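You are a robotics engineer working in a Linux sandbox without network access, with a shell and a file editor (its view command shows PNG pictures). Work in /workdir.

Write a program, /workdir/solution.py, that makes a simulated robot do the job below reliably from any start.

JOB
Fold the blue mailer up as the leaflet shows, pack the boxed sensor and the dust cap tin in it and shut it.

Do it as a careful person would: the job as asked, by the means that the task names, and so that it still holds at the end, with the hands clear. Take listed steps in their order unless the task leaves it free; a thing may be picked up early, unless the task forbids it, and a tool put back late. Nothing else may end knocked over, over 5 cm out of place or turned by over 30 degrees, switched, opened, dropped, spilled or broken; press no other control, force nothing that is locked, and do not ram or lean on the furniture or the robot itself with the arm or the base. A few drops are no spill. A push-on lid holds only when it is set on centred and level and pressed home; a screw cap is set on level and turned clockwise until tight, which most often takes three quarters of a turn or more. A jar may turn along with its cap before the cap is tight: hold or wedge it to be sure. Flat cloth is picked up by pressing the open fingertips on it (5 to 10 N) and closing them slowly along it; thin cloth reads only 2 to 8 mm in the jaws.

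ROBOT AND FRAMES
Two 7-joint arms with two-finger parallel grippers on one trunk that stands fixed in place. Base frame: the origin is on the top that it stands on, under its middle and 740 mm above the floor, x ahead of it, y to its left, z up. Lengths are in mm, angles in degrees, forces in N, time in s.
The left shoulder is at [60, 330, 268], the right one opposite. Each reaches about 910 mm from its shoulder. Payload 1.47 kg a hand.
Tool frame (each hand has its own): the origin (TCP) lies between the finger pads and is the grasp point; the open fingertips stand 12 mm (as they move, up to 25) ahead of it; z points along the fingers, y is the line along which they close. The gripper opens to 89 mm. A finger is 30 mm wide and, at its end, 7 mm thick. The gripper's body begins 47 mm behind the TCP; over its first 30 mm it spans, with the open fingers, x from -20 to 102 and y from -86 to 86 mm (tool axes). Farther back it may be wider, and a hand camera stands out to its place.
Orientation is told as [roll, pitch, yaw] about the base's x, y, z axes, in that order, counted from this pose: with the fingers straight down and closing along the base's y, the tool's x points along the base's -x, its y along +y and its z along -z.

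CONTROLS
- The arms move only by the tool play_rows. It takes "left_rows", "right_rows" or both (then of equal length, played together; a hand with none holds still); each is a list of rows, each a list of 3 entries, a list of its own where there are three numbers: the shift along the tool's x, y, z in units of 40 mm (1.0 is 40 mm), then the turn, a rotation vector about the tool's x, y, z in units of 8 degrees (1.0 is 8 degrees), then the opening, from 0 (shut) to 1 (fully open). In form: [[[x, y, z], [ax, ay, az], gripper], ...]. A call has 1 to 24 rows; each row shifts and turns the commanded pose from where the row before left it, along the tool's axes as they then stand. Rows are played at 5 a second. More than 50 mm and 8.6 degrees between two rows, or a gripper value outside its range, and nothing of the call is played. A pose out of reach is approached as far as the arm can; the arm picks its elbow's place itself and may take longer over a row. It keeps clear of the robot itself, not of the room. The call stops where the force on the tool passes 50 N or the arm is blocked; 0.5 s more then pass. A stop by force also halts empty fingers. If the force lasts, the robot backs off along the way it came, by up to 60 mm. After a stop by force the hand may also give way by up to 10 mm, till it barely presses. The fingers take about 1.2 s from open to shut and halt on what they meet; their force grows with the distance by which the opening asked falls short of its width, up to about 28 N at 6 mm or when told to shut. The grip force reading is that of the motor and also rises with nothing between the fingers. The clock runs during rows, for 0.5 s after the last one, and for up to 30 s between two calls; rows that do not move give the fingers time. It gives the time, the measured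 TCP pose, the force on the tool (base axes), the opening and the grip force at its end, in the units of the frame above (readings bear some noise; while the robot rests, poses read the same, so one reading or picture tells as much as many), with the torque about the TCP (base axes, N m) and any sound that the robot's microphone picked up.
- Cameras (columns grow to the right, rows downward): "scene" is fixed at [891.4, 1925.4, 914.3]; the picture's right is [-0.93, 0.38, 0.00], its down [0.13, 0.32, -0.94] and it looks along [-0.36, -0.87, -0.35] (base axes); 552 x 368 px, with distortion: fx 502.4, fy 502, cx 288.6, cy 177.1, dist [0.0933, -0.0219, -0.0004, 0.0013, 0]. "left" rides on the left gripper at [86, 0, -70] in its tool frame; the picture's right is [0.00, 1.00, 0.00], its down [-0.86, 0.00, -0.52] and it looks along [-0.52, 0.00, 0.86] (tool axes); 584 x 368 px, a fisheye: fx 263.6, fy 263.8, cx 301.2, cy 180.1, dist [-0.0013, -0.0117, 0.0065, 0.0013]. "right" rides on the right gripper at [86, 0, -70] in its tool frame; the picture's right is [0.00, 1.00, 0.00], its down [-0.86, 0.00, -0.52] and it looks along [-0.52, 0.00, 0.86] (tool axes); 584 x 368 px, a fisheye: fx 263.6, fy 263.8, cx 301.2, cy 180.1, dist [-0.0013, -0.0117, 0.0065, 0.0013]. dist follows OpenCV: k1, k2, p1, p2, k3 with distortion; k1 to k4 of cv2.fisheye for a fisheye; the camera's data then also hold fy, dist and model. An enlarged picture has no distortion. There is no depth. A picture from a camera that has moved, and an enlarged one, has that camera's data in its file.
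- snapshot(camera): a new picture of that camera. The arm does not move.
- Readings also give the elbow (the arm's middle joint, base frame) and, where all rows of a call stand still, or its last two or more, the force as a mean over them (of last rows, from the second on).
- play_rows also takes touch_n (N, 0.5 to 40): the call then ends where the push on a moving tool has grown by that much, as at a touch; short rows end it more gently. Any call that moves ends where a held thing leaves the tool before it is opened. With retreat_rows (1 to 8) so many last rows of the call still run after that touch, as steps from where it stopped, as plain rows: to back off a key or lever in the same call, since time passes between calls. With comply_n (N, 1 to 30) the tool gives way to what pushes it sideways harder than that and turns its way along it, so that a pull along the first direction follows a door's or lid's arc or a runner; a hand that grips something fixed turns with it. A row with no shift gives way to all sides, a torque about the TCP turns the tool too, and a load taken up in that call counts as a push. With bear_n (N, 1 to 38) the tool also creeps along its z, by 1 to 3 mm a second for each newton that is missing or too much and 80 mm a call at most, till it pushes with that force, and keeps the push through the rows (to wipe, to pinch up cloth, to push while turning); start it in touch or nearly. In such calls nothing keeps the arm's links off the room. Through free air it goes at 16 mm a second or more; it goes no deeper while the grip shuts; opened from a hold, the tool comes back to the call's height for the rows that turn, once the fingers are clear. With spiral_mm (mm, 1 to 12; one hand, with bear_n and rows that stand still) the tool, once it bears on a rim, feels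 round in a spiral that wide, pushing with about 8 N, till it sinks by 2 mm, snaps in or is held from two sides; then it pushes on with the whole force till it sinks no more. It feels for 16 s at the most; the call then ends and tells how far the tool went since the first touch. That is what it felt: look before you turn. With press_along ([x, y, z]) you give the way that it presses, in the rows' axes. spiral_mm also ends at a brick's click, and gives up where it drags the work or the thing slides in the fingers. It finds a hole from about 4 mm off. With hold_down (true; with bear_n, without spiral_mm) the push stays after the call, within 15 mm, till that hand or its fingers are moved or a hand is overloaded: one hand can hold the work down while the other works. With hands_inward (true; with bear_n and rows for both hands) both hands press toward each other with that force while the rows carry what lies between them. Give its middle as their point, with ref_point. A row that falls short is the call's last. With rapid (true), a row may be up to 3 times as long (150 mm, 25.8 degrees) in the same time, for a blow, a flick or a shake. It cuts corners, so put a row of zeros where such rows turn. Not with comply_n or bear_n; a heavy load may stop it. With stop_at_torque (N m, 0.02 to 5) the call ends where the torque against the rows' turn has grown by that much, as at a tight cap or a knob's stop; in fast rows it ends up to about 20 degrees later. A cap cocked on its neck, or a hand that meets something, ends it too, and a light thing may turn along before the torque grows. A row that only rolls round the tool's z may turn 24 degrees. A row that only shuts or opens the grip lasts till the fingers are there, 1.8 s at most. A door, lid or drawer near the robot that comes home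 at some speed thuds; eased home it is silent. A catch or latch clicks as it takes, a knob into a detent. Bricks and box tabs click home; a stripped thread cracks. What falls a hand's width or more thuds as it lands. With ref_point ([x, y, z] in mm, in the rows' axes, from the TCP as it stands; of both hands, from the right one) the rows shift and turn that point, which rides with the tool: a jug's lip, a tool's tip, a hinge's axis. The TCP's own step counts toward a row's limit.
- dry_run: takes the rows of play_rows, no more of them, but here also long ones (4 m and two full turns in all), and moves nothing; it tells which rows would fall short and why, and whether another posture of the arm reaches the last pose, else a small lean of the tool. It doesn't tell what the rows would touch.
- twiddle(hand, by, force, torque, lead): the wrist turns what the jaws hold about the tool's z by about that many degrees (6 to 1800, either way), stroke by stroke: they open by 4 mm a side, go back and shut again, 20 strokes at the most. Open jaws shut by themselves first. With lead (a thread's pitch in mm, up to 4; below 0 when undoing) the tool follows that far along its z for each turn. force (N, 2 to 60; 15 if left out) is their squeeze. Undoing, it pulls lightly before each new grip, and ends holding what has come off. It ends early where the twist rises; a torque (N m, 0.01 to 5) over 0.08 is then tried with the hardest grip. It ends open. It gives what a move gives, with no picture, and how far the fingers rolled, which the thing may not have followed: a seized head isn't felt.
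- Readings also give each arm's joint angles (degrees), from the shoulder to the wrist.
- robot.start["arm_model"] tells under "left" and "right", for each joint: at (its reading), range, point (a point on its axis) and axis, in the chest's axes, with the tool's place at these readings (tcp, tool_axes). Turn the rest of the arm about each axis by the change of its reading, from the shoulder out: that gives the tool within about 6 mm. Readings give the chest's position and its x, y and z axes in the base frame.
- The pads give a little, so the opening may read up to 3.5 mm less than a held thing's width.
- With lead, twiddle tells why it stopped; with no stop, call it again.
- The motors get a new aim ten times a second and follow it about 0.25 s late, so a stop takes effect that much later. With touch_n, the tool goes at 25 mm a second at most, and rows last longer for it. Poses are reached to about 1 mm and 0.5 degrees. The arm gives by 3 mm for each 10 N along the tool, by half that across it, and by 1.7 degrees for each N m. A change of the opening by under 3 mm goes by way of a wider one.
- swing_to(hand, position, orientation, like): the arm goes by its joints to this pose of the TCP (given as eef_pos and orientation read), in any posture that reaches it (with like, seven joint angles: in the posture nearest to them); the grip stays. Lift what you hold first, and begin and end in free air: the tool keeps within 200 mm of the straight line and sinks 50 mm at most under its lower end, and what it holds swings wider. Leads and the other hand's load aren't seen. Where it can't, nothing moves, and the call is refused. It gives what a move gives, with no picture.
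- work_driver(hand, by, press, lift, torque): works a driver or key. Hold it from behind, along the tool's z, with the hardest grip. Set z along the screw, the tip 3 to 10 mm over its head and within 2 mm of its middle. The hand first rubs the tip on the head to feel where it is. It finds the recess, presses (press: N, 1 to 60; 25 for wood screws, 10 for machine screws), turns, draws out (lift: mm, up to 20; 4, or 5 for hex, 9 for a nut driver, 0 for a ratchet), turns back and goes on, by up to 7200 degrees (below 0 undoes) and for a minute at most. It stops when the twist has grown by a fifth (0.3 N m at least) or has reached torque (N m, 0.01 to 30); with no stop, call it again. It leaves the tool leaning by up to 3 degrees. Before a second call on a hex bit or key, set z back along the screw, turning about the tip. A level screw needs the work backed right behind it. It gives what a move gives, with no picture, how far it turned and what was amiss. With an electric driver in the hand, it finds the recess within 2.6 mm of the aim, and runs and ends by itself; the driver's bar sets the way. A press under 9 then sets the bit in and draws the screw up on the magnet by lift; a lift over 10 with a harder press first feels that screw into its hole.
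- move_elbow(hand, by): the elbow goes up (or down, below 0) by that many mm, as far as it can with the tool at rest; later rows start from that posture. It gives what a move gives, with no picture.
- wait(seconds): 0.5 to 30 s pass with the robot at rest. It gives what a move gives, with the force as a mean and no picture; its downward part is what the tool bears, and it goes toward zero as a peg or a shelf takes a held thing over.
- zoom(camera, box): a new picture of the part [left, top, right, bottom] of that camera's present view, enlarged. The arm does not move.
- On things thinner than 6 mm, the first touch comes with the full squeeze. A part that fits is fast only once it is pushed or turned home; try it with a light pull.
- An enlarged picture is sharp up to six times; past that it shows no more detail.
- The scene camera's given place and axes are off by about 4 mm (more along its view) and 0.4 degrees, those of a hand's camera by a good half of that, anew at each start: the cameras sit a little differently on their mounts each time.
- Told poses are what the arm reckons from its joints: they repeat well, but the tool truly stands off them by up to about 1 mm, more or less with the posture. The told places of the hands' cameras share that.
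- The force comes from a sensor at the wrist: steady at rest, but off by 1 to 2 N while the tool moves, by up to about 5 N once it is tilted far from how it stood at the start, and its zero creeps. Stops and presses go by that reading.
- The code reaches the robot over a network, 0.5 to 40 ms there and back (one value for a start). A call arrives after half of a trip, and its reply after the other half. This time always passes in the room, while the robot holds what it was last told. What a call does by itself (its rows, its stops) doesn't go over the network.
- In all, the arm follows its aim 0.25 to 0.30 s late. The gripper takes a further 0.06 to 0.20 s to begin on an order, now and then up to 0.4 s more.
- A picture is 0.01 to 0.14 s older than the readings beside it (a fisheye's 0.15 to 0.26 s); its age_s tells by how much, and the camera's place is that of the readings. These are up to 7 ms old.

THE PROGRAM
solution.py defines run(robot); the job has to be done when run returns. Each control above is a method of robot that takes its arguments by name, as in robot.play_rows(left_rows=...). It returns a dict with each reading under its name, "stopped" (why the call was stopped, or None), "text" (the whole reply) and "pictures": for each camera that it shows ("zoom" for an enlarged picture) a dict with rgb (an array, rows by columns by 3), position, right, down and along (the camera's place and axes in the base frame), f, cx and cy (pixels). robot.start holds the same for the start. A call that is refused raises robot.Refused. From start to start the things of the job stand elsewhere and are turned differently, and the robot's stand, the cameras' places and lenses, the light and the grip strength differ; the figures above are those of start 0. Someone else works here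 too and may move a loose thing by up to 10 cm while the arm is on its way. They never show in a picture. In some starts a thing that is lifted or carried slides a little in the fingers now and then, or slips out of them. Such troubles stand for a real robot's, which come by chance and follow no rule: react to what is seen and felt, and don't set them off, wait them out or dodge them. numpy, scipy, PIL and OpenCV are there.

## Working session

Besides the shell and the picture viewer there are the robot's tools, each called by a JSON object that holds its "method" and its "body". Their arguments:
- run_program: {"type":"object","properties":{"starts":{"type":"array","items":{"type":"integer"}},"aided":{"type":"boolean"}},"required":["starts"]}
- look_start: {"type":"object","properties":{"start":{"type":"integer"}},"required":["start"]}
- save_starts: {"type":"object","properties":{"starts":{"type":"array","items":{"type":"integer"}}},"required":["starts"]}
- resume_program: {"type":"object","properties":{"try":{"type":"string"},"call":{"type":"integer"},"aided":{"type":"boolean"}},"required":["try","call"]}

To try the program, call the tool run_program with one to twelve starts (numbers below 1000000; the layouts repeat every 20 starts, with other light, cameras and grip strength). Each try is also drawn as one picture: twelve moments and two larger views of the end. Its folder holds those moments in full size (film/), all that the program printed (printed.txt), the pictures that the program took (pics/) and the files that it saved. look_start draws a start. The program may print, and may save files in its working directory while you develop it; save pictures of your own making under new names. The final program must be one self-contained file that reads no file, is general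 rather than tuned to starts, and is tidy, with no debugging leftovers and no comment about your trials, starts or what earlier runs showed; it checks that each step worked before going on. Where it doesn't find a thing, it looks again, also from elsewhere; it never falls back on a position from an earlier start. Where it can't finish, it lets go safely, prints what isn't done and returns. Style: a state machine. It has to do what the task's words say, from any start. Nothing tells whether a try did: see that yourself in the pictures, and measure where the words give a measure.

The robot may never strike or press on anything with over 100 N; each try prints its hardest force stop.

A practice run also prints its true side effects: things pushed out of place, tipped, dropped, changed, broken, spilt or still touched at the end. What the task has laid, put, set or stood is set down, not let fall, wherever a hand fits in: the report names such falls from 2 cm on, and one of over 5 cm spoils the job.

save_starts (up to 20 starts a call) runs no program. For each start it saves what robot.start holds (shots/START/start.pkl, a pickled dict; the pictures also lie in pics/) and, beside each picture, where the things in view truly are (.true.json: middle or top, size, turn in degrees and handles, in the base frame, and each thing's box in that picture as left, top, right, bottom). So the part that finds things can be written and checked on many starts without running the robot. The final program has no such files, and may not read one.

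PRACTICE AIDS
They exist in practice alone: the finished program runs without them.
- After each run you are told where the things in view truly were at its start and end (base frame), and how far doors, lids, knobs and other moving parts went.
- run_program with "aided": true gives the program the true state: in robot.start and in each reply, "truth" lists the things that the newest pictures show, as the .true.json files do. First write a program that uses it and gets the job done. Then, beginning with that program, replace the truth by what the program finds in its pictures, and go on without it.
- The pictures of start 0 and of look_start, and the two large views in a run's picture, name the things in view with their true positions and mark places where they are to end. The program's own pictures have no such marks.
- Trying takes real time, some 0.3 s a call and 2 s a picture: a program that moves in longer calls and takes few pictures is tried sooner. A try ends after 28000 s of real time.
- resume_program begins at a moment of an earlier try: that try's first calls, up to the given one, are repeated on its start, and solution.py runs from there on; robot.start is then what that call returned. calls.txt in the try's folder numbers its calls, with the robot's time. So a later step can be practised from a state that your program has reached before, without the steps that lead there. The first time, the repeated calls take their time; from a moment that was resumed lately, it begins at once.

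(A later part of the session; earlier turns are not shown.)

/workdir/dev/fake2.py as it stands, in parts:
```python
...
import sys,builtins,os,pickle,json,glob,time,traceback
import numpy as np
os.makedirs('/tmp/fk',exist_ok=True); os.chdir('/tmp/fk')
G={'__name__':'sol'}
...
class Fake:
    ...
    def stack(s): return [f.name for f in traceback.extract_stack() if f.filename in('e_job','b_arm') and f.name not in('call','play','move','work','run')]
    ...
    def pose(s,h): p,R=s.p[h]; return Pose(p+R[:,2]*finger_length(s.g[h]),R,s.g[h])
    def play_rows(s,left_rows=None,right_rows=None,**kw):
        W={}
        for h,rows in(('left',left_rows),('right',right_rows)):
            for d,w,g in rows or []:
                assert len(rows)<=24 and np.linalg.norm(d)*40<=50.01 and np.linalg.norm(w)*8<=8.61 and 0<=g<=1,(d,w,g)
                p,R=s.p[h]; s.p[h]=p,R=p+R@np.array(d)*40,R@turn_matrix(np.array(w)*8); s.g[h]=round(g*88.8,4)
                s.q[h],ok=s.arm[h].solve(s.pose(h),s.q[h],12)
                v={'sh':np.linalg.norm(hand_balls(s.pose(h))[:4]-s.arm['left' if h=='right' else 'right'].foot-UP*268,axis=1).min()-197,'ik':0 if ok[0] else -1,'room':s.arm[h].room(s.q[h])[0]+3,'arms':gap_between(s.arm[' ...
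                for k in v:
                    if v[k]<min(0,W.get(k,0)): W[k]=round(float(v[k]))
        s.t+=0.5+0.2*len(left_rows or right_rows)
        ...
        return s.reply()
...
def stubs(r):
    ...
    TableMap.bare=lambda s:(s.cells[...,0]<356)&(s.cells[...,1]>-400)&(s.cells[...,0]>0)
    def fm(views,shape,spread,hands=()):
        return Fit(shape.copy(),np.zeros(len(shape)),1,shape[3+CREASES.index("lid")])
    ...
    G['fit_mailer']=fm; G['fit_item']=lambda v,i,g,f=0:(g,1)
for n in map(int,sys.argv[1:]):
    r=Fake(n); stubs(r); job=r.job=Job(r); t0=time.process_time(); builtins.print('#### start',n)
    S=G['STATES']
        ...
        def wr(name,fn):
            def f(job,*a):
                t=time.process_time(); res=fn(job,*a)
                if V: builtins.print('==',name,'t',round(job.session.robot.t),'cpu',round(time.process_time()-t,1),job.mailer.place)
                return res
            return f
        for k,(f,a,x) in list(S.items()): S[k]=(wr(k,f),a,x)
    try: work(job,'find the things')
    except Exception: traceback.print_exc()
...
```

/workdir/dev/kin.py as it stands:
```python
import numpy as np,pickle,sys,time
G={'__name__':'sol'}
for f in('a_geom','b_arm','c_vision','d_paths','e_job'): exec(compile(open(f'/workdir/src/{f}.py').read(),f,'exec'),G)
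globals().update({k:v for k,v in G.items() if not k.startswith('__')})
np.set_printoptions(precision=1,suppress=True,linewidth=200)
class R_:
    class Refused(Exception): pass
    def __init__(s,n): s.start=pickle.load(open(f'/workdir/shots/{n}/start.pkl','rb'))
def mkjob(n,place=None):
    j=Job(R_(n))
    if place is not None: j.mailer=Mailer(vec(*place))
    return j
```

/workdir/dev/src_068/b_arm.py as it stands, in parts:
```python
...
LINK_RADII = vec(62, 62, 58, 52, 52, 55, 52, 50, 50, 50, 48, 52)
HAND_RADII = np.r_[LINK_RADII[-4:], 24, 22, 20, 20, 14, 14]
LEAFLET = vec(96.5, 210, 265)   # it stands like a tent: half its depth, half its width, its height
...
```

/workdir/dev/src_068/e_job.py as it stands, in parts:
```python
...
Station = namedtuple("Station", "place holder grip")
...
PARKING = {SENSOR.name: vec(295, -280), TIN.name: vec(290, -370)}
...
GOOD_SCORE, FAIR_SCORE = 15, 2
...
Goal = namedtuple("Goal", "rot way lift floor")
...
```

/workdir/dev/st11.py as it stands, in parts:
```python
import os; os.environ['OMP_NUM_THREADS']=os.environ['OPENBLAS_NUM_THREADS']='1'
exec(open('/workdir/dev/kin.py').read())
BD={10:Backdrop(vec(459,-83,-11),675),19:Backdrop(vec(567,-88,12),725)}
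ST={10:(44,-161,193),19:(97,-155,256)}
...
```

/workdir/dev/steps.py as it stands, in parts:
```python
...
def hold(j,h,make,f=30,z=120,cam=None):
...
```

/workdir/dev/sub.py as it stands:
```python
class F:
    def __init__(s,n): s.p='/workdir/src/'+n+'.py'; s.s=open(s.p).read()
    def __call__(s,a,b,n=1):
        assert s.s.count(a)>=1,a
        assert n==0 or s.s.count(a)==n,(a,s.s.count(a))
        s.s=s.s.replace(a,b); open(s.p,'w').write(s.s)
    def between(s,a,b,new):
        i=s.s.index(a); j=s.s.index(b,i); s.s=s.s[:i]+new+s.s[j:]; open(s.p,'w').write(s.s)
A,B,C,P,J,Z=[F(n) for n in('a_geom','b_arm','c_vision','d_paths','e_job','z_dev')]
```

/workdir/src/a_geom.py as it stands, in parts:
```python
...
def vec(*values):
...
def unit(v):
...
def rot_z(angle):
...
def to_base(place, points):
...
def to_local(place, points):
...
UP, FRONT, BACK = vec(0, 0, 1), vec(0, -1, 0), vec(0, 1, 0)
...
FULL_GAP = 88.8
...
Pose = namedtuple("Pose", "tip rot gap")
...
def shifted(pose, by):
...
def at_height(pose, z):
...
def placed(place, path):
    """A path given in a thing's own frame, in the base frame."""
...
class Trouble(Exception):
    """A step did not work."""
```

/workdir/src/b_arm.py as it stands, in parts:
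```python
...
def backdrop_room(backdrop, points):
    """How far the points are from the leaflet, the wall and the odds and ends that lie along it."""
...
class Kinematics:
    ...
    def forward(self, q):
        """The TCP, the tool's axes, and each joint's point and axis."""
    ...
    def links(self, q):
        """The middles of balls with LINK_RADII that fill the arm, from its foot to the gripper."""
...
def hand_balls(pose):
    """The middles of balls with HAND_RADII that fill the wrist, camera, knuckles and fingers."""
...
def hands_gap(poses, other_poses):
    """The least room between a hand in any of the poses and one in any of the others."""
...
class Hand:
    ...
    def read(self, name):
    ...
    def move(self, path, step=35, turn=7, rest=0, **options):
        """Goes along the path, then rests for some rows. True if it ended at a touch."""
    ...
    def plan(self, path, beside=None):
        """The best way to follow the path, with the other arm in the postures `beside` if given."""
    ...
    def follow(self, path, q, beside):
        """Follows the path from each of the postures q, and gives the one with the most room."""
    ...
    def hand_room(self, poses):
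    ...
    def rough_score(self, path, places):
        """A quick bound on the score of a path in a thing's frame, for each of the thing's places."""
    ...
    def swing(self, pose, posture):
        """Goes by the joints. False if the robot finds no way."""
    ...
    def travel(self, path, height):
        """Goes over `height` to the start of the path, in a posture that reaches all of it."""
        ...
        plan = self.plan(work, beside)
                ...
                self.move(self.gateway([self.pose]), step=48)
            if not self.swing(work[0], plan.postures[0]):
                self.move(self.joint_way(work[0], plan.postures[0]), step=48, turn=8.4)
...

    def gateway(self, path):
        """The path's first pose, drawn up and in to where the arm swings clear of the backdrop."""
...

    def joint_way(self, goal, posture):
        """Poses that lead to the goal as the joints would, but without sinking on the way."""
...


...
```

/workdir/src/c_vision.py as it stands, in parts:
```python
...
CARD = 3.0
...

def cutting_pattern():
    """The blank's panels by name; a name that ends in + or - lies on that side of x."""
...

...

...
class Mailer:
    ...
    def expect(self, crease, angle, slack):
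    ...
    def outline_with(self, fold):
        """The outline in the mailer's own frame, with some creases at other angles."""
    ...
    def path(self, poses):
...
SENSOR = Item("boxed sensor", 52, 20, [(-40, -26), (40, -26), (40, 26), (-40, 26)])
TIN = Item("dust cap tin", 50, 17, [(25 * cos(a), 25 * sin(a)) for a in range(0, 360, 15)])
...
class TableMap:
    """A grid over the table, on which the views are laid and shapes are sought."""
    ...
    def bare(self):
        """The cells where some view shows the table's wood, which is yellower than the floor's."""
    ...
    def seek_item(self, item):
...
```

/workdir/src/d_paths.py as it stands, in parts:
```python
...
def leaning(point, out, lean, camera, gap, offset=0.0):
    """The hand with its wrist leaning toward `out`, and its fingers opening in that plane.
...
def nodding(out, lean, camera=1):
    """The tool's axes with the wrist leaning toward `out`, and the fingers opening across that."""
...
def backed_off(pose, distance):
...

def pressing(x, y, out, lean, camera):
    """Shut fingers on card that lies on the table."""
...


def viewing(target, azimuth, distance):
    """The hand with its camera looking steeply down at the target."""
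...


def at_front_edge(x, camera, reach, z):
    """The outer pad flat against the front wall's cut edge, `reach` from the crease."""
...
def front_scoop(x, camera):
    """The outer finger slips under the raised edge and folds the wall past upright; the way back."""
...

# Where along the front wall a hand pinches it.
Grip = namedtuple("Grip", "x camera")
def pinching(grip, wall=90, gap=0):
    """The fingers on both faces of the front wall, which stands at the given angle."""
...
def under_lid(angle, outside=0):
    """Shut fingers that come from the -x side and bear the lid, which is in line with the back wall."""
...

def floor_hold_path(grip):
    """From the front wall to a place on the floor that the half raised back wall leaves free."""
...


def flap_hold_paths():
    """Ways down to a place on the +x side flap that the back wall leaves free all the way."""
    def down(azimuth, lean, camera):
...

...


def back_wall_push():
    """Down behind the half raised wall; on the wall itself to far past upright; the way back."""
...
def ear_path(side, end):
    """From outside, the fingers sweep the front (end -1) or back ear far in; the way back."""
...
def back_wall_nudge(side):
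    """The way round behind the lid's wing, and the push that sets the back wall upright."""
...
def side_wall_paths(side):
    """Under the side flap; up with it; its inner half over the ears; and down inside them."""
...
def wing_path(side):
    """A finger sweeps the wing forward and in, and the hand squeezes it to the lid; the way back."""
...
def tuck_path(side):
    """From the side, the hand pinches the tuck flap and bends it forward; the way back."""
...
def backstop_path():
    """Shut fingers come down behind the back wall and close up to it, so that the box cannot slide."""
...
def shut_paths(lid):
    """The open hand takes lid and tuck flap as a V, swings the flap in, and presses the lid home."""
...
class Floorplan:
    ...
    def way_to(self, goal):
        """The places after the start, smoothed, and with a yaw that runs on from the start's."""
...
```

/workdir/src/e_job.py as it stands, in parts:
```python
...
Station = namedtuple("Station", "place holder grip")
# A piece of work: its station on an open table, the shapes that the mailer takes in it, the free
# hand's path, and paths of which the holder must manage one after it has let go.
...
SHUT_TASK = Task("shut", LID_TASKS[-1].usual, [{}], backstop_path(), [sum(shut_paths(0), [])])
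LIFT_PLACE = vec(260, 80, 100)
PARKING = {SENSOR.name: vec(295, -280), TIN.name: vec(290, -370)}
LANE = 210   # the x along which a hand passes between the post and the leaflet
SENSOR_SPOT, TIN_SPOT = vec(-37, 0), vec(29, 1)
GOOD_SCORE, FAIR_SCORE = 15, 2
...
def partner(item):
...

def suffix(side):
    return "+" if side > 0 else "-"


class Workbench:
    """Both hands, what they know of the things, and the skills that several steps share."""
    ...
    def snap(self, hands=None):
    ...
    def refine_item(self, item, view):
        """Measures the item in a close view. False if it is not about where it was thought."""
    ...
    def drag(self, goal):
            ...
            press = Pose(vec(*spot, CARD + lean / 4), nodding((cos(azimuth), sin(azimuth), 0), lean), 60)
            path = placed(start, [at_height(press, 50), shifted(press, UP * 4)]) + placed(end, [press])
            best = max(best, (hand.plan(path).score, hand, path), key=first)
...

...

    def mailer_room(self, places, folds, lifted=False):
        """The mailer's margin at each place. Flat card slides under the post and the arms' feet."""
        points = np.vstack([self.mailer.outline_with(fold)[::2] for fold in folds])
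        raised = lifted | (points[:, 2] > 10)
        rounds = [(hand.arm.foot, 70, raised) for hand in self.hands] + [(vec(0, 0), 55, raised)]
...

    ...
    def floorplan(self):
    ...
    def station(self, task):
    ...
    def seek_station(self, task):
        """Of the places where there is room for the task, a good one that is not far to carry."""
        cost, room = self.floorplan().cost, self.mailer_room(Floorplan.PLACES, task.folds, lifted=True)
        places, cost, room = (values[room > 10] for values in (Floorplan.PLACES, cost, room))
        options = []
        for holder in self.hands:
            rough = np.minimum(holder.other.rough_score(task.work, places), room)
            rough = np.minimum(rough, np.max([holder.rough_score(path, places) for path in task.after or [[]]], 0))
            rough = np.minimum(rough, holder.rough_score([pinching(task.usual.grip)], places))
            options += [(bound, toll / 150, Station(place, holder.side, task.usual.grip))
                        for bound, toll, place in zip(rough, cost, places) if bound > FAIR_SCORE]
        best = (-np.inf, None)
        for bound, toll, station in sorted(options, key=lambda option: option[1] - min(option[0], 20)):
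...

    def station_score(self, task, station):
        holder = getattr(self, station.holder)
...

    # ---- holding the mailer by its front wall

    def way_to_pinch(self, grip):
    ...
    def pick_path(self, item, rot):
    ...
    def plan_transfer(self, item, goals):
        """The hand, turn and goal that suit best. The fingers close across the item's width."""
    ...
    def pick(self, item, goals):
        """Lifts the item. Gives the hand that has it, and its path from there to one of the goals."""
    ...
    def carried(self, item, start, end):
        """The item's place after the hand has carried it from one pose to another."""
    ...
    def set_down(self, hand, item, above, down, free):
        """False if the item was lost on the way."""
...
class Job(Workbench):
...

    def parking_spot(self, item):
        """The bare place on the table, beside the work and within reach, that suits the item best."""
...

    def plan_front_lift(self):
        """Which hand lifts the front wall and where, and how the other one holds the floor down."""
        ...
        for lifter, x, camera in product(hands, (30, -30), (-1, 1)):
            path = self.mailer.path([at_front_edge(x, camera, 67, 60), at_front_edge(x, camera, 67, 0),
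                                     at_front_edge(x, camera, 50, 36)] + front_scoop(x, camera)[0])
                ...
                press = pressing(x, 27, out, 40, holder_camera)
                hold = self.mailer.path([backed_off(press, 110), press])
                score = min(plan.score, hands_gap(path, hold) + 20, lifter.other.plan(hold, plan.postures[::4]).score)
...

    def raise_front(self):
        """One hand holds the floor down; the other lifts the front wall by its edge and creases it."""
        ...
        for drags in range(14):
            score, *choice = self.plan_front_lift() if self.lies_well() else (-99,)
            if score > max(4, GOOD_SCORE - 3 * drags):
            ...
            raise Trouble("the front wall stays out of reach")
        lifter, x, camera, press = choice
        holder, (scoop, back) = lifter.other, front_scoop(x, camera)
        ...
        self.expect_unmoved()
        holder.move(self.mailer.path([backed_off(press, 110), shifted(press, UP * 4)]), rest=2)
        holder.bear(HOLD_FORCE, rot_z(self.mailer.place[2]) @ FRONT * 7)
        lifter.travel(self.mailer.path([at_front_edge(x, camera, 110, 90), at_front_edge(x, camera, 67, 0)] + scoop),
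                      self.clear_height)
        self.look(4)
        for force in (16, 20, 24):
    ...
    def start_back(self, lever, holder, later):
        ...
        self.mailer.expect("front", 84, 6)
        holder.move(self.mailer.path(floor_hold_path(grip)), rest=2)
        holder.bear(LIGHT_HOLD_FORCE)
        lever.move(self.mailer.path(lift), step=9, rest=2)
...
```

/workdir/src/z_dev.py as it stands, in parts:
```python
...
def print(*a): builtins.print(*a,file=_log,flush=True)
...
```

```bash
cd /workdir; cat > /tmp/e4.py <<'E'
exec(open('/workdir/dev/sub.py').read())
P.between('def floor_hold_path(grip):','def flap_hold_paths():','''def floor_hold_paths(grip):
    """Ways from the front wall to a place on the floor that the half raised back wall leaves free."""
    off = Pose(vec(grip.x, -66, 90), pinching(grip).rot, 24)
    return [[off, Pose(vec(-10, -10, 90), rot, 0), Pose(vec(0, y, z), rot, 0)]
            for rot, y, z in ((off.rot, 15, 8), (nodding(FRONT, 20, -1), 12, 13))]


''')
J.between('# A piece of work: its station','LIFT_PLACE = ','''# A piece of work and what it asks of a station. `usual` is the station on an open table, and
# `holds` are the holders and grips that would do. `folds` are the shapes that the mailer takes.
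# `work` is the free hand's path; the holder must manage one path of each list in `after`.
Task = namedtuple("Task", "name usual holds folds work after")
SIDES = ("left", "right")


def back_wall_task():
    usual, spare = Station(vec(298, 100, 184), "left", Grip(-40, -1)), Grip(45, -1)
    folds = [{"front": 90, "back": angle} for angle in (0, 45, 90, 145)]
    lever = [under_lid(0, 100)] + [under_lid(a) for a in range(0, 131, 26)] + sum(back_wall_push()[:2], [])
    return Task("back wall", usual, list(product(SIDES, (usual.grip, spare))), folds, lever,
                [[path[1:] for path in floor_hold_paths(spare)], flap_hold_paths()])


def side_task(side):
    usual = Station(vec(260, -30 * side, 90 - 20 * side), SIDES[side > 0], Grip(-55 * side, -side))
    work = sum([*ear_path(side, 1), *ear_path(side, -1), *side_wall_paths(side), back_wall_nudge(side)[0]], [])
    return Task(f"side {side}", usual, list(product(SIDES, [usual.grip])), [{}], work, [])


def lid_task(side):
    usual = Station(vec(270, -80 * side, 90 - 30 * side), SIDES[side > 0], Grip(0, -side))
    work = sum(wing_path(side) + (tuck_path(side) if side < 0 else ()), [])
    return Task(f"lid {side}", usual, list(product(SIDES, [usual.grip])), [{}], work, [])


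def pack_task(usual):
    inside = [Pose(vec(x, 0, z), nodding(FRONT, 8), 78) for x, z in ((-37, 150), (-17, 8), (29, 8), (29, 150))]
    return Task("pack", usual, [("right", usual.grip)], [{}], [], [[inside]])


def shut_task(usual):
    return Task("shut", usual, list(product(SIDES, [usual.grip])), [{}], backstop_path(), [[sum(shut_paths(0), [])]])


BACK_WALL_TASK = back_wall_task()
SIDE_TASKS = {side: side_task(side) for side in (-1, 1)}
LID_TASKS = {side: lid_task(side) for side in (-1, 1)}
PACK_TASK, SHUT_TASK = pack_task(SIDE_TASKS[1].usual), shut_task(LID_TASKS[-1].usual)
''')
J('''        points = np.vstack([self.mailer.outline_with(fold)[::2] for fold in folds])
''','''        points = np.unique(np.vstack([self.mailer.outline_with(fold)[::3] for fold in folds]).round(), axis=0)
''')
J.between('        options = []\n        for holder in self.hands:\n            rough','        best = (-np.inf, None)','''        options = []
        for side, grip in task.holds:
            holder = getattr(self, side)
            bounds = [np.max([hand.rough_score(path, places) for path in paths], 0)
                      for hand, paths in self.demands(task, holder, grip)]
            options += [(bound, toll / 150, Station(place, side, grip))
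                        for bound, toll, place in zip(np.min(bounds + [room], 0), cost, places) if bound > FAIR_SCORE]
''')
J.between('    def station_score(self, task, station):','    # ---- holding the mailer by its front wall','''    def demands(self, task, holder, grip):
        """Each hand with a list of paths, of which it must manage one."""
        work = [(holder.other, [task.work])] if task.work else []
        return work + [(holder, paths) for paths in [[[pinching(grip)]]] + task.after]

    def station_score(self, task, station):
        score = np.inf
        for hand, paths in self.demands(task, getattr(self, station.holder), station.grip):
            paths = [placed(station.place, [at_height(path[0], 180)] + path) for path in paths]
            score = min(score, max(hand.plan(path).score for path in paths))
            if score <= FAIR_SCORE:
                break
        return score

''')
J('''        holder.move(self.mailer.path(floor_hold_path(grip)), rest=2)
''','''        holder.move(max(map(self.mailer.path, floor_hold_paths(grip)),
                        key=lambda path: min(5, holder.follow([holder.pose] + path, holder.posture, None).score)), rest=2)
''')
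s=open('/workdir/dev/fake2.py').read()
s=s.replace("'hands':hands_gap","'back':min((backdrop_room(s.job.backdrop,hand_balls(s.pose(h)))-HAND_RADII).min(),(backdrop_room(s.job.backdrop,s.arm[h].links(s.q[h])[0,:-2])-LINK_RADII[:-2]).min())-8,'hands':hands_gap")
s=s.replace("        s.sw+=1\n","""        s.sw+=1
        qs=s.q[hand]+np.linspace(0,1,30)[:,None]*(np.array(like)-s.q[hand]); tcp,rot,_,_=s.arm[hand].forward(qs)
        m=min(min((backdrop_room(s.job.backdrop,hand_balls(Pose(p+R[:,2]*15,R,88)))-HAND_RADII).min() for p,R in zip(tcp,rot)),(backdrop_room(s.job.backdrop,s.arm[hand].links(qs)[:,:-2])-LINK_RADII[:-2]).min())
        if m<20: s.warns+=1; builtins.print('  WARN swing',hand,round(m),s.stack()[-5:-2])
""")
s=s.replace("    def fm(views","""    BD={10:(vec(459,-83,-11),675),19:(vec(567,-88,12),725)}.get(r.no)
    TableMap.seek_leaflet=lambda s:(BD[0],1) if BD else (None,0)
    TableMap.far_edge=lambda s,b:BD[1]
    if BD: TableMap.bare=lambda s:(s.cells[...,0]<650)&(s.cells[...,1]>-640)&(s.cells[...,0]>0)
    def fm(views""")
s=s.replace("r=Fake(n); stubs(r)","r=Fake(n); r.no=n; stubs(r)")
s=s.replace("for n in map(int,sys.argv[1:]):","""def _tr(name,fmt):
    fn=getattr(Workbench,name)
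    def f(j,*a,**k):
        res=fn(j,*a,**k)
        if V: builtins.print('   ',name,fmt(j,a,res))
        return res
    setattr(Workbench,name,f)
_tr('drag',lambda j,a,r:(a[0],j.mailer.place)); _tr('carry',lambda j,a,r:(j.hold.hand.side,tuple(j.hold.grip),len(a[0]),j.mailer.place)); _tr('seek_station',lambda j,a,r:(a[0].name,r,round(j.station_score(a[0],r))))
_tr('plan_transfer',lambda j,a,r:(round(r[0]),r[1].side,round(r[2]),np.round(r[3].way).tolist(),r[3].lift))
for n in map(int,sys.argv[1:]):""")
s=s.replace("import numpy as np\n","os.environ['OMP_NUM_THREADS']=os.environ['OPENBLAS_NUM_THREADS']='1'\nimport numpy as np\n",1)
open('/workdir/dev/fake2.py','w').write(s)
E
python3 /tmp/e4.py; (V=1 timeout 550 python3 -u dev/fake2.py 10 > /tmp/10.txt 2>&1 & V=1 timeout 550 python3 -u dev/fake2.py 19 > /tmp/19.txt 2>&1; wait); grep -v '^  swing' /tmp/10.txt /tmp/19.txt -h | cut -c1-220
```

```text
#### start 10
== find the things t 54 cpu 0.7 [  44. -161. -167.]
    plan_transfer (13, 'right', 131, [[250.0, 42.0], [252.0, -356.0]], 32)
    plan_transfer (-99, 'right', 17, [[240.0, 183.0], [324.0, -388.0]], 32)
Could not make room: the dust cap tin is out of reach.
    plan_transfer (-99, 'right', 17, [[240.0, 183.0], [324.0, -388.0]], 32)
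Could not make room: the dust cap tin is out of reach.
    plan_transfer (-99, 'left', 17, [[240.0, 183.0], [324.0, -388.0]], 32)
Could not make room: the dust cap tin is out of reach.
    plan_transfer (-99, 'right', 17, [[240.0, 183.0], [324.0, -388.0]], 32)
Could not make room: the dust cap tin is out of reach.
Not done: make room, raise the front wall, set the front wall, raise the back wall, fold the left ears, lock the left wall, fold the right ears, lock the right wall, pack the sensor, pack the tin, fold the right wing, fo
t 84 calls 55 swings 6 warns 0 cpu 18
#### start 19
== find the things t 51 cpu 0.6 [  97. -155. -104.]
    plan_transfer (25, 'right', -5, [[279.0, -5.0], [288.0, -372.0]], 32)
    plan_transfer (22, 'right', -85, [[315.0, 148.0], [296.0, -280.0]], 32)
== make room t 93 cpu 0.6 [  97. -155. -104.]
    seek_station ('back wall', Station(place=array([320., 360., 330.]), holder='right', grip=Grip(x=45, camera=-1)), 8)
    drag (array([131.1, -80. , -91.7]), array([130.3, -81.9, -94.8]))
    drag (array([140., -20., -85.]), array([139.8, -21.5, -87.4]))
    drag (array([140. ,  19.8, -71.4]), array([140. ,  18.8, -75.4]))
    drag (array([140.,  80., -60.]), array([140. ,  78.5, -63.8]))
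    drag (array([148.9, 140. , -53.3]), array([148.7, 138.5, -56. ]))
    drag (array([161.6, 159.3, -44.9]), array([161.3, 158.8, -47.6]))
    drag (array([173.9, 179.5, -36.2]), array([173.6, 178.9, -39. ]))
    drag (array([201.5, 219.9, -19.3]), array([200.8, 218.9, -24.3]))
Could not raise the front wall: the left hand cannot reach its work.
    drag (array([240.1, 259.9,  -6. ]), array([239.1, 258.8, -10.6]))
== raise the front wall t 528 cpu 3.1 [239.1 258.8 -10.6]
Could not set the front wall: the right hand has no way round the leaflet.
Could not set the front wall: the right hand has no way round the leaflet.
Could not set the front wall: the right hand has no way round the leaflet.
Could not set the front wall: the right hand has no way round the leaflet.
Not done: set the front wall, raise the back wall, fold the left ears, lock the left wall, fold the right ears, lock the right wall, pack the sensor, pack the tin, fold the right wing, fold the tuck flap, fold the left w
t 535 calls 482 swings 9 warns 0 cpu 37
```

```bash
cd /workdir; cat > /tmp/e5.py <<'E'
exec(open('/workdir/dev/sub.py').read())
J.between('# A piece of work and what it asks','LIFT_PLACE = ','''# A piece of work and what it asks of a station. `usual` is the station on an open table, and
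# `holds` are the holders and grips that would do. `folds` are the shapes that the mailer takes.
# The free hand must manage one path of each list in `work`, the holder one of each in `after`.
Task = namedtuple("Task", "name usual holds folds work after")
SIDES = ("left", "right")


def front_wall_task():
    usual = Station(vec(260, 80, 100), "left", Grip(0, 1))
    lifts = [front_lift_path(x, camera) for x, camera in product((30, -30), (-1, 1))]
    holds = [floor_press_path(0, azimuth, camera) for azimuth, camera in product((25, 90, 155), (-1, 1))]
    return Task("front wall", usual, [(side, Grip(0, camera)) for side, camera in product(SIDES, (-1, 1))],
                [{}, {"front": 20}, {"front": 90}], [lifts], [holds])


def back_wall_task():
    usual, spare = Station(vec(298, 100, 184), "left", Grip(-40, -1)), Grip(45, -1)
    folds = [{"front": 90, "outer-": 20, "back": angle} for angle in (10, 45, 90, 145)]
    lever = [under_lid(0, 100)] + [under_lid(a) for a in range(0, 131, 26)] + sum(back_wall_push()[:2], [])
    return Task("back wall", usual, list(product(SIDES, (usual.grip, spare))), folds, [[lever]],
                [[path[1:] for path in floor_hold_paths(spare)], flap_hold_paths()])


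def side_task(side):
    usual = Station(vec(260, -30 * side, 90 - 20 * side), SIDES[side > 0], Grip(-55 * side, -side))
    work = sum([*ear_path(side, 1), *ear_path(side, -1), *side_wall_paths(side), back_wall_nudge(side)[0]], [])
    return Task(f"side {side}", usual, list(product(SIDES, [usual.grip])), [{"outer" + suffix(side): 20}], [[work]], [])


def lid_task(side):
    usual = Station(vec(270, -80 * side, 90 - 30 * side), SIDES[side > 0], Grip(0, -side))
    work = sum(wing_path(side) + (tuck_path(side) if side < 0 else ()), [])
    return Task(f"lid {side}", usual, list(product(SIDES, [usual.grip])), [{}], [[work]], [])


def pack_task(usual):
    inside = [Pose(vec(x, 0, z), nodding(FRONT, 8), 78) for x, z in ((-37, 150), (-17, 8), (29, 8), (29, 150))]
    return Task("pack", usual, [("right", usual.grip)], [{}], [], [[inside]])


def shut_task(usual):
    return Task("shut", usual, list(product(SIDES, [usual.grip])), [{}], [[backstop_path()]], [[sum(shut_paths(0), [])]])


FRONT_WALL_TASK, BACK_WALL_TASK = front_wall_task(), back_wall_task()
SIDE_TASKS = {side: side_task(side) for side in (-1, 1)}
LID_TASKS = {side: lid_task(side) for side in (-1, 1)}
PACK_TASK, SHUT_TASK = pack_task(SIDE_TASKS[1].usual), shut_task(LID_TASKS[-1].usual)
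''')
J('''LIFT_PLACE = vec(260, 80, 100)
''','')
J('''def suffix(side):
    return "+" if side > 0 else "-"


''','')
C('''def cutting_pattern():''','''def suffix(side):
    return "+" if side > 0 else "-"


def cutting_pattern():''')
P('''# Where along the front wall a hand pinches it.''','''def front_lift_path(x, camera):
    """The lifting hand's whole way, in rough."""
    edge = [at_front_edge(x, camera, reach, z) for reach, z in ((110, 90), (67, 0), (50, 36))]
    return edge + front_scoop(x, camera)[0]


# Where along the front wall a hand pinches it.''')
P.between('def pressing(x, y, out, lean, camera):','def viewing(','''def floor_press_path(x, azimuth, camera):
    """Shut fingers slant down onto the floor, out of the way of a hand at the front wall."""
    press = leaning((x, 27, CARD), rot_z(azimuth)[:, 0], 40, camera, 0, 6)
    return [backed_off(press, 110), press]


''')
J('def mailer_room(self, places, folds, lifted=False):','def mailer_room(self, places, folds):')
J('raised = lifted | (points[:, 2] > 10)','raised = points[:, 2] > 10')
J('task.folds, lifted=True)','task.folds)')
J('''        work = [(holder.other, [task.work])] if task.work else []
        return work + [(holder, paths) for paths in [[[pinching(grip)]]] + task.after]
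''','''        return list(product([holder.other], task.work)) + list(product([holder], [[[pinching(grip)]]] + task.after))
''')
J.between('            path = self.mailer.path([at_front_edge(x, camera, 67, 60)','    def raise_front(self):','''            path = self.mailer.path(front_lift_path(x, camera))
            plan = lifter.plan(path)
            if plan.score < FAIR_SCORE:
                continue
            home = to_local(self.mailer.place, lifter.other.arm.foot)
            azimuths = sorted((25, 60, 90, 120, 155), key=lambda azimuth: -rot_z(azimuth)[:, 0] @ home)
            for azimuth, holder_camera in product(azimuths[:3], (-1, 1)):
                hold = floor_press_path(x, azimuth, holder_camera)
                score = min(plan.score, hands_gap(path, self.mailer.path(hold)) + 20,
                            lifter.other.plan(self.mailer.path(hold), plan.postures[::4]).score)
                best = max(best, (score, lifter, x, camera, hold), key=first)
                if score > GOOD_SCORE:
                    return best
        return best

    def lies_well(self):
        """Whether the blank can be carried on from here once its front wall is up."""
        if self.backdrop:
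            return self.mailer_room(self.mailer.place[None], FRONT_WALL_TASK.folds)[0] > 5
        return np.hypot(*(self.mailer.place - FRONT_WALL_TASK.usual.place)[:2]) < 190

    def next_stop(self):
        """Where the flat blank is dragged, so that its front wall comes within reach."""
        if not self.backdrop:
            return FRONT_WALL_TASK.usual.place
        way = self.floorplan().way_to(self.station(FRONT_WALL_TASK).place)
        near = (abs(way - self.mailer.place) < vec(90, 90, 25)).all(1)
        return way[max(0, np.argmin(np.r_[near, False]) - 1)]

''')
J('lifter, x, camera, press = choice','lifter, x, camera, (above, press) = choice')
J('self.mailer.path([backed_off(press, 110), press])','self.mailer.path([above, press])')
J('self.mailer.path([backed_off(press, 110), shifted(press, UP * 4)])','self.mailer.path([above, shifted(press, UP * 4)])')
J('''        lifter.travel(self.mailer.path([at_front_edge(x, camera, 110, 90), at_front_edge(x, camera, 67, 0)] + scoop),
                      self.clear_height)
''','''        lifter.travel(self.mailer.path(front_lift_path(x, camera)), self.clear_height)
''')
E
python3 /tmp/e5.py; cat > /tmp/t.py <<'E'
exec(open('/workdir/dev/st11.py').read().split("if __name__")[0])
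j=mkjob(10,ST[10]); j.items={SENSOR.name:vec(252,-356,0),TIN.name:vec(65,183,0)}
for h in j.hands: h.backdrop=BD[10]
for h,lean,az,cam in product(j.hands,(8,22,32),range(-135,46,45),(1,-1)):
    p=j.pick_path(TIN,nodding(rot_z(az)[:,0],lean,cam)); s=h.plan(p).score
    if s>-5: print(h.side,lean,az,cam,round(s))
for spot in((324,-388),(290,-430)):
  for lean,az,cam in product((8,22),(-90,0,90),(1,-1)):
    R=nodding(rot_z(az)[:,0],lean,cam); print(spot,lean,az,cam,[round(j.right.plan([Pose(vec(x,y,45),R,40) for x,y in w]).score) for w in([(210,183)],[(210,183),(210,-150)],[(210,-150),spot],[spot])])
j=mkjob(19,(239,259,-10.6)); 
for h in j.hands: h.backdrop=BD[19]
j.mailer.expect('front',48,0); h=j.right
for g in (Grip(45,-1),):
    path=j.way_to_pinch(g); work=[at_height(path[0],130),shifted(path[0],UP*30)]+path; print(h.plan(work).score,[(p.tip,p.rot[:,2]) for p in work[:1]])
    gate=h.gateway(work); print(gate[0].tip,h.plan(gate).score,h.plan(gate+work[:1]).score,h.plan(gate+work).score,h.hand_room(gate))
E
python3 /tmp/t.py
```

```text
left 22 -135 1 13
left 22 -135 -1 9
left 22 -90 1 18
left 22 -90 -1 15
left 22 -45 1 14
left 22 -45 -1 11
left 32 -135 1 16
left 32 -135 -1 19
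left 32 -90 1 18
left 32 -90 -1 3
left 32 -45 1 25
left 32 -45 -1 21
left 32 0 1 9
left 32 0 -1 6
right 22 -90 1 -2
right 32 -135 1 2
right 32 -90 1 6
right 32 -45 1 3
(324, -388) 8 -90 1 [17, 3, 2, 25]
(324, -388) 8 -90 -1 [17, 4, 0, 25]
(324, -388) 8 0 1 [17, 17, -99, 25]
(324, -388) 8 0 -1 [17, 17, 12, 22]
(324, -388) 8 90 1 [-4, -4, 12, 12]
(324, -388) 8 90 -1 [-4, -4, 13, 24]
(324, -388) 22 -90 1 [25, -99, -99, 25]
(324, -388) 22 -90 -1 [21, -99, -99, 25]
(324, -388) 22 0 1 [25, 14, -99, 25]
(324, -388) 22 0 -1 [20, 20, -99, 1]
(324, -388) 22 90 1 [-99, -99, 0, 5]
(324, -388) 22 90 -1 [-99, -99, 0, 21]
(290, -430) 8 -90 1 [17, 3, -99, 25]
(290, -430) 8 -90 -1 [17, 4, -9, 25]
(290, -430) 8 0 1 [17, 17, -8, 25]
(290, -430) 8 0 -1 [17, 17, 11, 23]
(290, -430) 8 90 1 [-4, -4, 6, 19]
(290, -430) 8 90 -1 [-4, -4, 6, 17]
(290, -430) 22 -90 1 [25, -99, -99, 25]
(290, -430) 22 -90 -1 [21, -99, -99, 25]
(290, -430) 22 0 1 [25, 14, -99, 25]
(290, -430) 22 0 -1 [20, 20, -2, 14]
(290, -430) 22 90 1 [-99, -99, 14, 17]
(290, -430) 22 90 -1 [-99, -99, 13, 16]
24.28661147640038 [(array([263.4, 145. , 130. ]), array([ 0.1,  0.6, -0.8]))]
[263.4 145.  344.3] 24.969876048603496 -0.10746038743786634 -99 69.7964115778154
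```

```bash
cd /workdir; cat > /tmp/e6.py <<'E'
exec(open('/workdir/dev/sub.py').read())
B.between('            if self.backdrop:\n                work = self.gateway','            if not self.swing(work[0]','''            if self.backdrop:
                way_out, work, plan = self.detour(work, beside)
                self.move([way_out], step=48)
''')
B.between('    def gateway(self, path):','    def joint_way(self, goal, posture):','''    def detour(self, work, beside):
        """Where a swing past the backdrop begins, the path that it leads into, and that path's plan."""
        def gates(pose):
            balls = hand_balls(pose)
            lift = UP * max(0, LEAFLET[2] + 60 - (balls[:, 2] - HAND_RADII).min())
            out = (balls[0] - self.arm.foot) * vec(1, 1, 0)
            return [shifted(pose, lift * share - unit(out) * max(0, np.linalg.norm(out) - span))
                    for share, span in ((1, 430), (1, 520), (0.5, 400), (0.5, 520), (0, 400), (0, ARM_SPAN))]

        exits = [(gate, self.follow([self.pose, gate], self.posture, beside)) for gate in gates(self.pose)]
        entries = [(gate, self.plan([gate] + work, beside)) for gate in gates(work[0])]
        best = (-10,)
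        for (start, leaving), (end, plan) in product(exits, entries):
            if leaving.postures is not None and plan.postures is not None:
                room = self.swing_room(leaving.postures[-1], plan.postures[0])
                score = min(room - 40, plan.score, leaving.score + 10, 15)
                best = max(best, (score, start, [end] + work, plan), key=first)
        if len(best) == 1:
            raise Trouble(f"the {self.side} hand has no way round the leaflet")
        return best[1:]

    def swing_room(self, start, end):
        """The arm's margin to the backdrop while its joints turn from one posture to another."""
        postures = np.linspace(start, end, 20)
        tcps, rots, _, _ = self.arm.forward(postures)
        hand = [hand_balls(Pose(tcp + rot[:, 2] * 25, rot, FULL_GAP)) for tcp, rot in zip(tcps, rots)]
        return min((backdrop_room(self.backdrop, np.array(hand)) - HAND_RADII).min(),
                   (backdrop_room(self.backdrop, self.arm.links(postures)) - LINK_RADII).min())

''')
J.between('    def parking_spot(self, item):','    def plan_front_lift(self):','''    def bare_spot(self, item, wish):
        """The bare place on the table, within the right hand's reach, that lies nearest to the wish."""
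        cells = self.table.cells
        inland = cv2.distanceTransform(self.bare.astype(np.uint8), cv2.DIST_L2, 3) * TableMap.CELL > 32
        aside = (cells[..., 1] < wish[1] + 2) if item is SENSOR else (cells[..., 1] < wish[1] + 92)
        reached = np.linalg.norm(cells - self.right.arm.foot[:2], axis=-1) > 190
        apart = np.linalg.norm(cells - self.items[partner(item).name][:2], axis=-1) > 78
        roomy = backdrop_room(self.backdrop, np.dstack([cells, np.zeros(apart.shape)])) > 110
        spots = cells[inland & aside & reached & apart & roomy]
        if not len(spots):
            raise Trouble(f"there is no room to set the {item.name} aside")
        return spots[np.argmin(np.linalg.norm(spots - wish, axis=1))]

    def goals_at(self, item, spot):
        x, y, _ = self.items[item.name]
        ways = [[(max(x, 240), y), spot], [(LANE, y), (LANE, max(spot[1], -150)), spot]]
        return [Goal(nodding(out, lean, camera), way, 32, 0)
                for way, lean, out, camera in product(ways, (8, 22), ((1, 0, 0), (0, 1, 0)), (1, -1))]

    def shift_item(self, item, spot):
        hand, path = self.pick(item, self.goals_at(item, spot))
        hand.move(path[:-2], step=30)
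        if self.set_down(hand, item, *path[-3:]):
            self.items[item.name] = self.carried(item, path[0], path[-1])
        if not self.refine_item(item, self.snap([hand])[0]):
            self.seek_item(item)
        if np.linalg.norm(self.items[item.name][:2] - spot) > 15:
            raise Trouble(f"the {item.name} did not get to its place")

    def clear_table(self):
        """Sets the sensor and the tin aside, so that the blank has room."""
        def from_partners_spot(item):
            return np.linalg.norm(self.items[item.name][:2] - PARKING[partner(item).name])

        for item in sorted((SENSOR, TIN), key=from_partners_spot):
            spot = self.bare_spot(item, PARKING[item.name], ASIDE)
            if np.linalg.norm(self.items[item.name][:2] - spot) < 15:
                continue
            if self.plan_transfer(item, self.goals_at(item, spot))[0] < 0:
                self.shift_item(item, self.bare_spot(item, HANDOVER, np.inf))
            self.shift_item(item, spot)

'''.replace('''def bare_spot(self, item, wish):
        """The bare place on the table, within the right hand's reach, that lies nearest to the wish."""''','''def bare_spot(self, item, wish, most_y):
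        """The bare place on the table, within the right hand's reach, that lies nearest to the wish."""''').replace('''        aside = (cells[..., 1] < wish[1] + 2) if item is SENSOR else (cells[..., 1] < wish[1] + 92)
''','''        aside = cells[..., 1] < most_y
'''))
J('''LANE = 210   # the x along which a hand passes between the post and the leaflet
''','''ASIDE = -278              # the y beyond which an item is out of the mailer's way
HANDOVER = vec(260, 80)   # within reach of both hands
LANE = 210                # the x along which a hand passes between the post and the leaflet
''')
E
python3 /tmp/e6.py; (V=1 timeout 550 python3 -u dev/fake2.py 10 > /tmp/10.txt 2>&1 & V=1 timeout 550 python3 -u dev/fake2.py 19 > /tmp/19.txt 2>&1; wait); grep -v '^  swing' /tmp/10.txt /tmp/19.txt -h | cut -c1-220
```

```text
#### start 10
== find the things t 54 cpu 0.9 [  44. -161. -167.]
    plan_transfer (13, 'right', 131, [[250.0, 42.0], [252.0, -356.0]], 32)
    plan_transfer (13, 'right', 131, [[250.0, 42.0], [252.0, -356.0]], 32)
    plan_transfer (-99, 'right', 17, [[240.0, 183.0], [324.0, -388.0]], 32)
    plan_transfer (12, 'left', 62, [[240.0, 183.0], [260.0, 80.0]], 32)
    plan_transfer (14, 'right', -180, [[210.0, 80.0], [210.0, -150.0], [324.0, -388.0]], 32)
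== make room t 143 cpu 22.2 [  44. -161. -167.]
    seek_station ('front wall', Station(place=array([  60., -100.,  105.]), holder='right', grip=Grip(x=0, camera=-1)), 21)
Could not raise the front wall: the left hand cannot reach its work.
Could not raise the front wall: the left hand cannot reach its work.
Could not raise the front wall: the left hand cannot reach its work.
Could not raise the front wall: the left hand cannot reach its work.
Not done: raise the front wall, set the front wall, raise the back wall, fold the left ears, lock the left wall, fold the right ears, lock the right wall, pack the sensor, pack the tin, fold the right wing, fold the tuck
t 148 calls 108 swings 10 warns 0 cpu 40
#### start 19
== find the things t 51 cpu 0.7 [  97. -155. -104.]
    plan_transfer (25, 'right', -5, [[279.0, -5.0], [288.0, -372.0]], 32)
    plan_transfer (25, 'right', -5, [[279.0, -5.0], [288.0, -372.0]], 32)
    plan_transfer (22, 'right', -85, [[315.0, 148.0], [296.0, -280.0]], 32)
    plan_transfer (22, 'right', -85, [[315.0, 148.0], [296.0, -280.0]], 32)
== make room t 93 cpu 0.9 [  97. -155. -104.]
    seek_station ('front wall', Station(place=array([200., 140.,  15.]), holder='left', grip=Grip(x=0, camera=-1)), 21)
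    drag (array([131.1, -80. , -91.7]), array([130.3, -81.9, -94.8]))
    drag (array([140. ,   0. , -78.3]), array([139.8,  -2. , -82.4]))
    drag (array([140. ,  39.8, -64.2]), array([140. ,  38.7, -68.7]))
    drag (array([142.2,  79.9, -44.3]), array([142.2,  78.8, -53.7]))
    drag (array([160.2, 117.6, -29.3]), array([159.8, 116.7, -38.7]))
    drag (array([175.5, 133. , -14.3]), array([175.1, 132.6, -23.7]))
    drag (array([188.3, 139.2,   0.7]), array([188. , 139. ,  -8.7]))
    drag (array([200., 140.,  15.]), array([199.7, 140. ,   6.3]))
    drag (array([200., 140.,  15.]), array([200. , 140. ,  12.8]))
    drag (array([200., 140.,  15.]), array([200. , 140. ,  14.5]))
    drag (array([200., 140.,  15.]), array([200. , 140. ,  14.9]))
    drag (array([200., 140.,  15.]), array([200., 140.,  15.]))
    drag (array([200., 140.,  15.]), array([200., 140.,  15.]))
    drag (array([200., 140.,  15.]), array([200., 140.,  15.]))
Could not raise the front wall: the front wall stays out of reach.
    drag (array([200., 140.,  15.]), array([200., 140.,  15.]))
    drag (array([200., 140.,  15.]), array([200., 140.,  15.]))
    drag (array([200., 140.,  15.]), array([200., 140.,  15.]))
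    drag (array([200., 140.,  15.]), array([200., 140.,  15.]))
    drag (array([200., 140.,  15.]), array([200., 140.,  15.]))
    drag (array([200., 140.,  15.]), array([200., 140.,  15.]))
    drag (array([200., 140.,  15.]), array([200., 140.,  15.]))
    drag (array([200., 140.,  15.]), array([200., 140.,  15.]))
    drag (array([200., 140.,  15.]), array([200., 140.,  15.]))
    drag (array([200., 140.,  15.]), array([200., 140.,  15.]))
    drag (array([200., 140.,  15.]), array([200., 140.,  15.]))
    drag (array([200., 140.,  15.]), array([200., 140.,  15.]))
    drag (array([200., 140.,  15.]), array([200., 140.,  15.]))
    drag (array([200., 140.,  15.]), array([200., 140.,  15.]))
    drag (array([200., 140.,  15.]), array([200., 140.,  15.]))
Could not raise the front wall: the front wall stays out of reach.
    drag (array([200., 140.,  15.]), array([200., 140.,  15.]))
    drag (array([200., 140.,  15.]), array([200., 140.,  15.]))
    drag (array([200., 140.,  15.]), array([200., 140.,  15.]))
    drag (array([200., 140.,  15.]), array([200., 140.,  15.]))
    drag (array([200., 140.,  15.]), array([200., 140.,  15.]))
    drag (array([200., 140.,  15.]), array([200., 140.,  15.]))
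    drag (array([200., 140.,  15.]), array([200., 140.,  15.]))
    drag (array([200., 140.,  15.]), array([200., 140.,  15.]))
    drag (array([200., 140.,  15.]), array([200., 140.,  15.]))
    drag (array([200., 140.,  15.]), array([200., 140.,  15.]))
    drag (array([200., 140.,  15.]), array([200., 140.,  15.]))
    drag (array([200., 140.,  15.]), array([200., 140.,  15.]))
    drag (array([200., 140.,  15.]), array([200., 140.,  15.]))
    drag (array([200., 140.,  15.]), array([200., 140.,  15.]))
    drag (array([200., 140.,  15.]), array([200., 140.,  15.]))
Could not raise the front wall: the front wall stays out of reach.
    drag (array([200., 140.,  15.]), array([200., 140.,  15.]))
    drag (array([200., 140.,  15.]), array([200., 140.,  15.]))
    drag (array([200., 140.,  15.]), array([200., 140.,  15.]))
    drag (array([200., 140.,  15.]), array([200., 140.,  15.]))
    drag (array([200., 140.,  15.]), array([200., 140.,  15.]))
    drag (array([200., 140.,  15.]), array([200., 140.,  15.]))
    drag (array([200., 140.,  15.]), array([200., 140.,  15.]))
    drag (array([200., 140.,  15.]), array([200., 140.,  15.]))
    drag (array([200., 140.,  15.]), array([200., 140.,  15.]))
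    drag (array([200., 140.,  15.]), array([200., 140.,  15.]))
    drag (array([200., 140.,  15.]), array([200., 140.,  15.]))
    drag (array([200., 140.,  15.]), array([200., 140.,  15.]))
    drag (array([200., 140.,  15.]), array([200., 140.,  15.]))
    drag (array([200., 140.,  15.]), array([200., 140.,  15.]))
    drag (array([200., 140.,  15.]), array([200., 140.,  15.]))
Could not raise the front wall: the front wall stays out of reach.
Not done: raise the front wall, set the front wall, raise the back wall, fold the left ears, lock the left wall, fold the right ears, lock the right wall, pack the sensor, pack the tin, fold the right wing, fold the tuck
t 917 calls 1044 swings 7 warns 0 cpu 164
```

```bash
cd /workdir; cat > /tmp/e7.py <<'E'
exec(open('/workdir/dev/sub.py').read())
J.between('    def plan_front_lift(self):','    def lies_well(self):','''    def plan_front_lift(self, place):
        """Which hand lifts the front wall and where, and how the other one holds the floor down."""
        best, edge = (-99,), to_base(place, FRONT * 150)
        hands = sorted(self.hands, key=lambda hand: np.linalg.norm(hand.arm.foot - edge))
        for lifter, x, camera in product(hands, (30, -30), (-1, 1)):
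            path = placed(place, front_lift_path(x, camera))
            plan = lifter.plan([at_height(path[0], 130)] + path)
            if plan.score < FAIR_SCORE:
                continue
            home = to_local(place, lifter.other.arm.foot)
            azimuths = sorted((25, 60, 90, 120, 155), key=lambda azimuth: -rot_z(azimuth)[:, 0] @ home)
            for azimuth, holder_camera in product(azimuths[:3], (-1, 1)):
                hold = floor_press_path(x, azimuth, holder_camera)
                score = min(plan.score, hands_gap(path, placed(place, hold)) + 20,
                            lifter.other.plan(placed(place, hold), plan.postures[::4]).score)
                best = max(best, (score, lifter, x, camera, hold), key=first)
                if score > GOOD_SCORE:
                    return best
        return best

    def station_score(self, task, station):
        if task is FRONT_WALL_TASK:
            return self.plan_front_lift(station.place)[0]
        return super().station_score(task, station)

''')
J('self.plan_front_lift() if','self.plan_front_lift(self.mailer.place) if')
J('''    return Task("front wall", usual, [(side, Grip(0, camera)) for side, camera in product(SIDES, (-1, 1))],
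                [{}, {"front": 20}, {"front": 90}], [lifts], [holds])''','''    folds = [{"front": angle} for angle in (0, 20, 90)]
    return Task("front wall", usual, list(product(SIDES, [usual.grip])), folds, [lifts], [holds])''')
J('[at_height(press, 50), shifted(press, UP * 4)])','[at_height(press, 130), shifted(press, UP * 4)])')
s=open('/workdir/dev/fake2.py').read()
s=s.replace("t=time.process_time(); res=fn(job,*a)\n","""t=time.process_time()
                try: res=fn(job,*a)
                except Trouble:
                    builtins.print('   at',[f'{f.name}:{f.lineno}' for f in traceback.extract_tb(sys.exc_info()[2])][1:]); raise
""")
s=s.replace("    try: work(job","    G['TRIES']=int(os.environ.get('TRIES',2))\n    try: work(job")
open('/workdir/dev/fake2.py','w').write(s)
E
python3 /tmp/e7.py; cat > dev/f2.sh <<'E'
cd /workdir; (V=1 timeout 550 python3 -u dev/fake2.py $1 > /tmp/10.txt 2>&1 & V=1 timeout 550 python3 -u dev/fake2.py $2 > /tmp/19.txt 2>&1; wait); grep -v '^  swing' /tmp/10.txt /tmp/19.txt -h | grep -v plan_transfer | sed 's/array//g' | uniq | cut -c1-200; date
E
bash dev/f2.sh 10 19
```

```text
#### start 10
== find the things t 54 cpu 0.9 [  44. -161. -167.]
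== make room t 143 cpu 21.4 [  44. -161. -167.]
    seek_station ('front wall', Station(place=([140.,  40., 150.]), holder='right', grip=Grip(x=0, camera=1)), 22)
    drag (([  35.1, -167.1, -180.9]), ([  35.3, -167. , -177.4]))
    drag (([  26.8, -176.4, -193.9]), ([  27. , -176.2, -189.7]))
    drag (([  25.3, -185. , -207.7]), ([  25.4, -184.8, -203.2]))
    drag (([  31.3, -191. , -222. ]), ([  31.1, -190.8, -217.3]))
    drag (([  47.9, -192.3, -239.1]), ([  47.5, -192.3, -232.3]))
    drag (([  63.1, -183.6, -250.8]), ([  62.7, -183.8, -246.2]))
== raise the front wall t 417 cpu 28.9 [  62.7 -183.8 -246.2]
   at ['set_front:696', 'bring_to:421', 'station:306', 'f:76', 'seek_station:327']
Could not set the front wall: there is no room for this step.
   at ['set_front:696', 'bring_to:421', 'station:306', 'f:76', 'seek_station:327']
Could not set the front wall: there is no room for this step.
Not done: set the front wall, raise the back wall, fold the left ears, lock the left wall, fold the right ears, lock the right wall, pack the sensor, pack the tin, fold the right wing, fold the tuck f
t 420 calls 348 swings 17 warns 0 cpu 61
#### start 19
== find the things t 51 cpu 0.7 [  97. -155. -104.]
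== make room t 93 cpu 1.0 [  97. -155. -104.]
    seek_station ('front wall', Station(place=([260., 140.,  45.]), holder='left', grip=Grip(x=0, camera=1)), 20)
    drag (([131.1, -80. , -91.7]), ([130.3, -81.9, -94.8]))
    drag (([140. ,   0. , -78.3]), ([139.8,  -2. , -82.4]))
    drag (([140. ,  39.8, -64.2]), ([140. ,  38.7, -68.7]))
    drag (([142.2,  79.9, -44.3]), ([142.2,  78.8, -53.7]))
    drag (([160.2, 117.6, -29.3]), ([159.8, 116.7, -38.7]))
    drag (([175.5, 133. , -14.3]), ([175.1, 132.6, -23.7]))
    drag (([188.3, 139.2,   0.7]), ([188. , 139. ,  -8.7]))
    drag (([203.1, 139.9,  15.7]), ([202.7, 139.9,   6.3]))
    drag (([240.3, 140. ,  30.7]), ([239.4, 140. ,  21.3]))
    drag (([260., 140.,  45.]), ([259.5, 140. ,  36.3]))
== raise the front wall t 518 cpu 75.1 [259.5 140.   36.3]
    seek_station ('back wall', Station(place=([320., 360., 330.]), holder='right', grip=Grip(x=45, camera=-1)), 8)
    carry ('right', (-45, 1), 8, ([282.2, 300. ,  13.3]))
    carry ('right', (45, -1), 3, ([320., 360., -30.]))
  WARN call 504 t 562 right {'ik': -1} ['set_front', 'move_hold']
  WARN call 506 t 575 right {'ik': -1} ['set_front', 'move_hold']
== set the front wall t 575 cpu 11.3 [320. 360. -30.]
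== raise the back wall t 657 cpu 1.0 [320. 360. -30.]
    seek_station ('side -1', Station(place=([340., 340., 285.]), holder='right', grip=Grip(x=55, camera=1)), 23)
  WARN call 548 t 664 right {'ik': -1} ['bring_to', 'pinch', 'go', 'travel']
   at ['fold_ears:776', 'bring_to:429', 'pinch:352', 'go:111', 'travel:287', 'detour:315']
Could not fold the left ears: the right hand has no way round the leaflet.
   at ['fold_ears:776', 'bring_to:429', 'pinch:352', 'go:111', 'travel:287', 'detour:315']
Could not fold the left ears: the right hand has no way round the leaflet.
Not done: fold the left ears, lock the left wall, fold the right ears, lock the right wall, pack the sensor, pack the tin, fold the right wing, fold the tuck flap, fold the left wing, check the flaps,
t 664 calls 552 swings 8 warns 3 cpu 98
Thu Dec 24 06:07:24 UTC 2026
```

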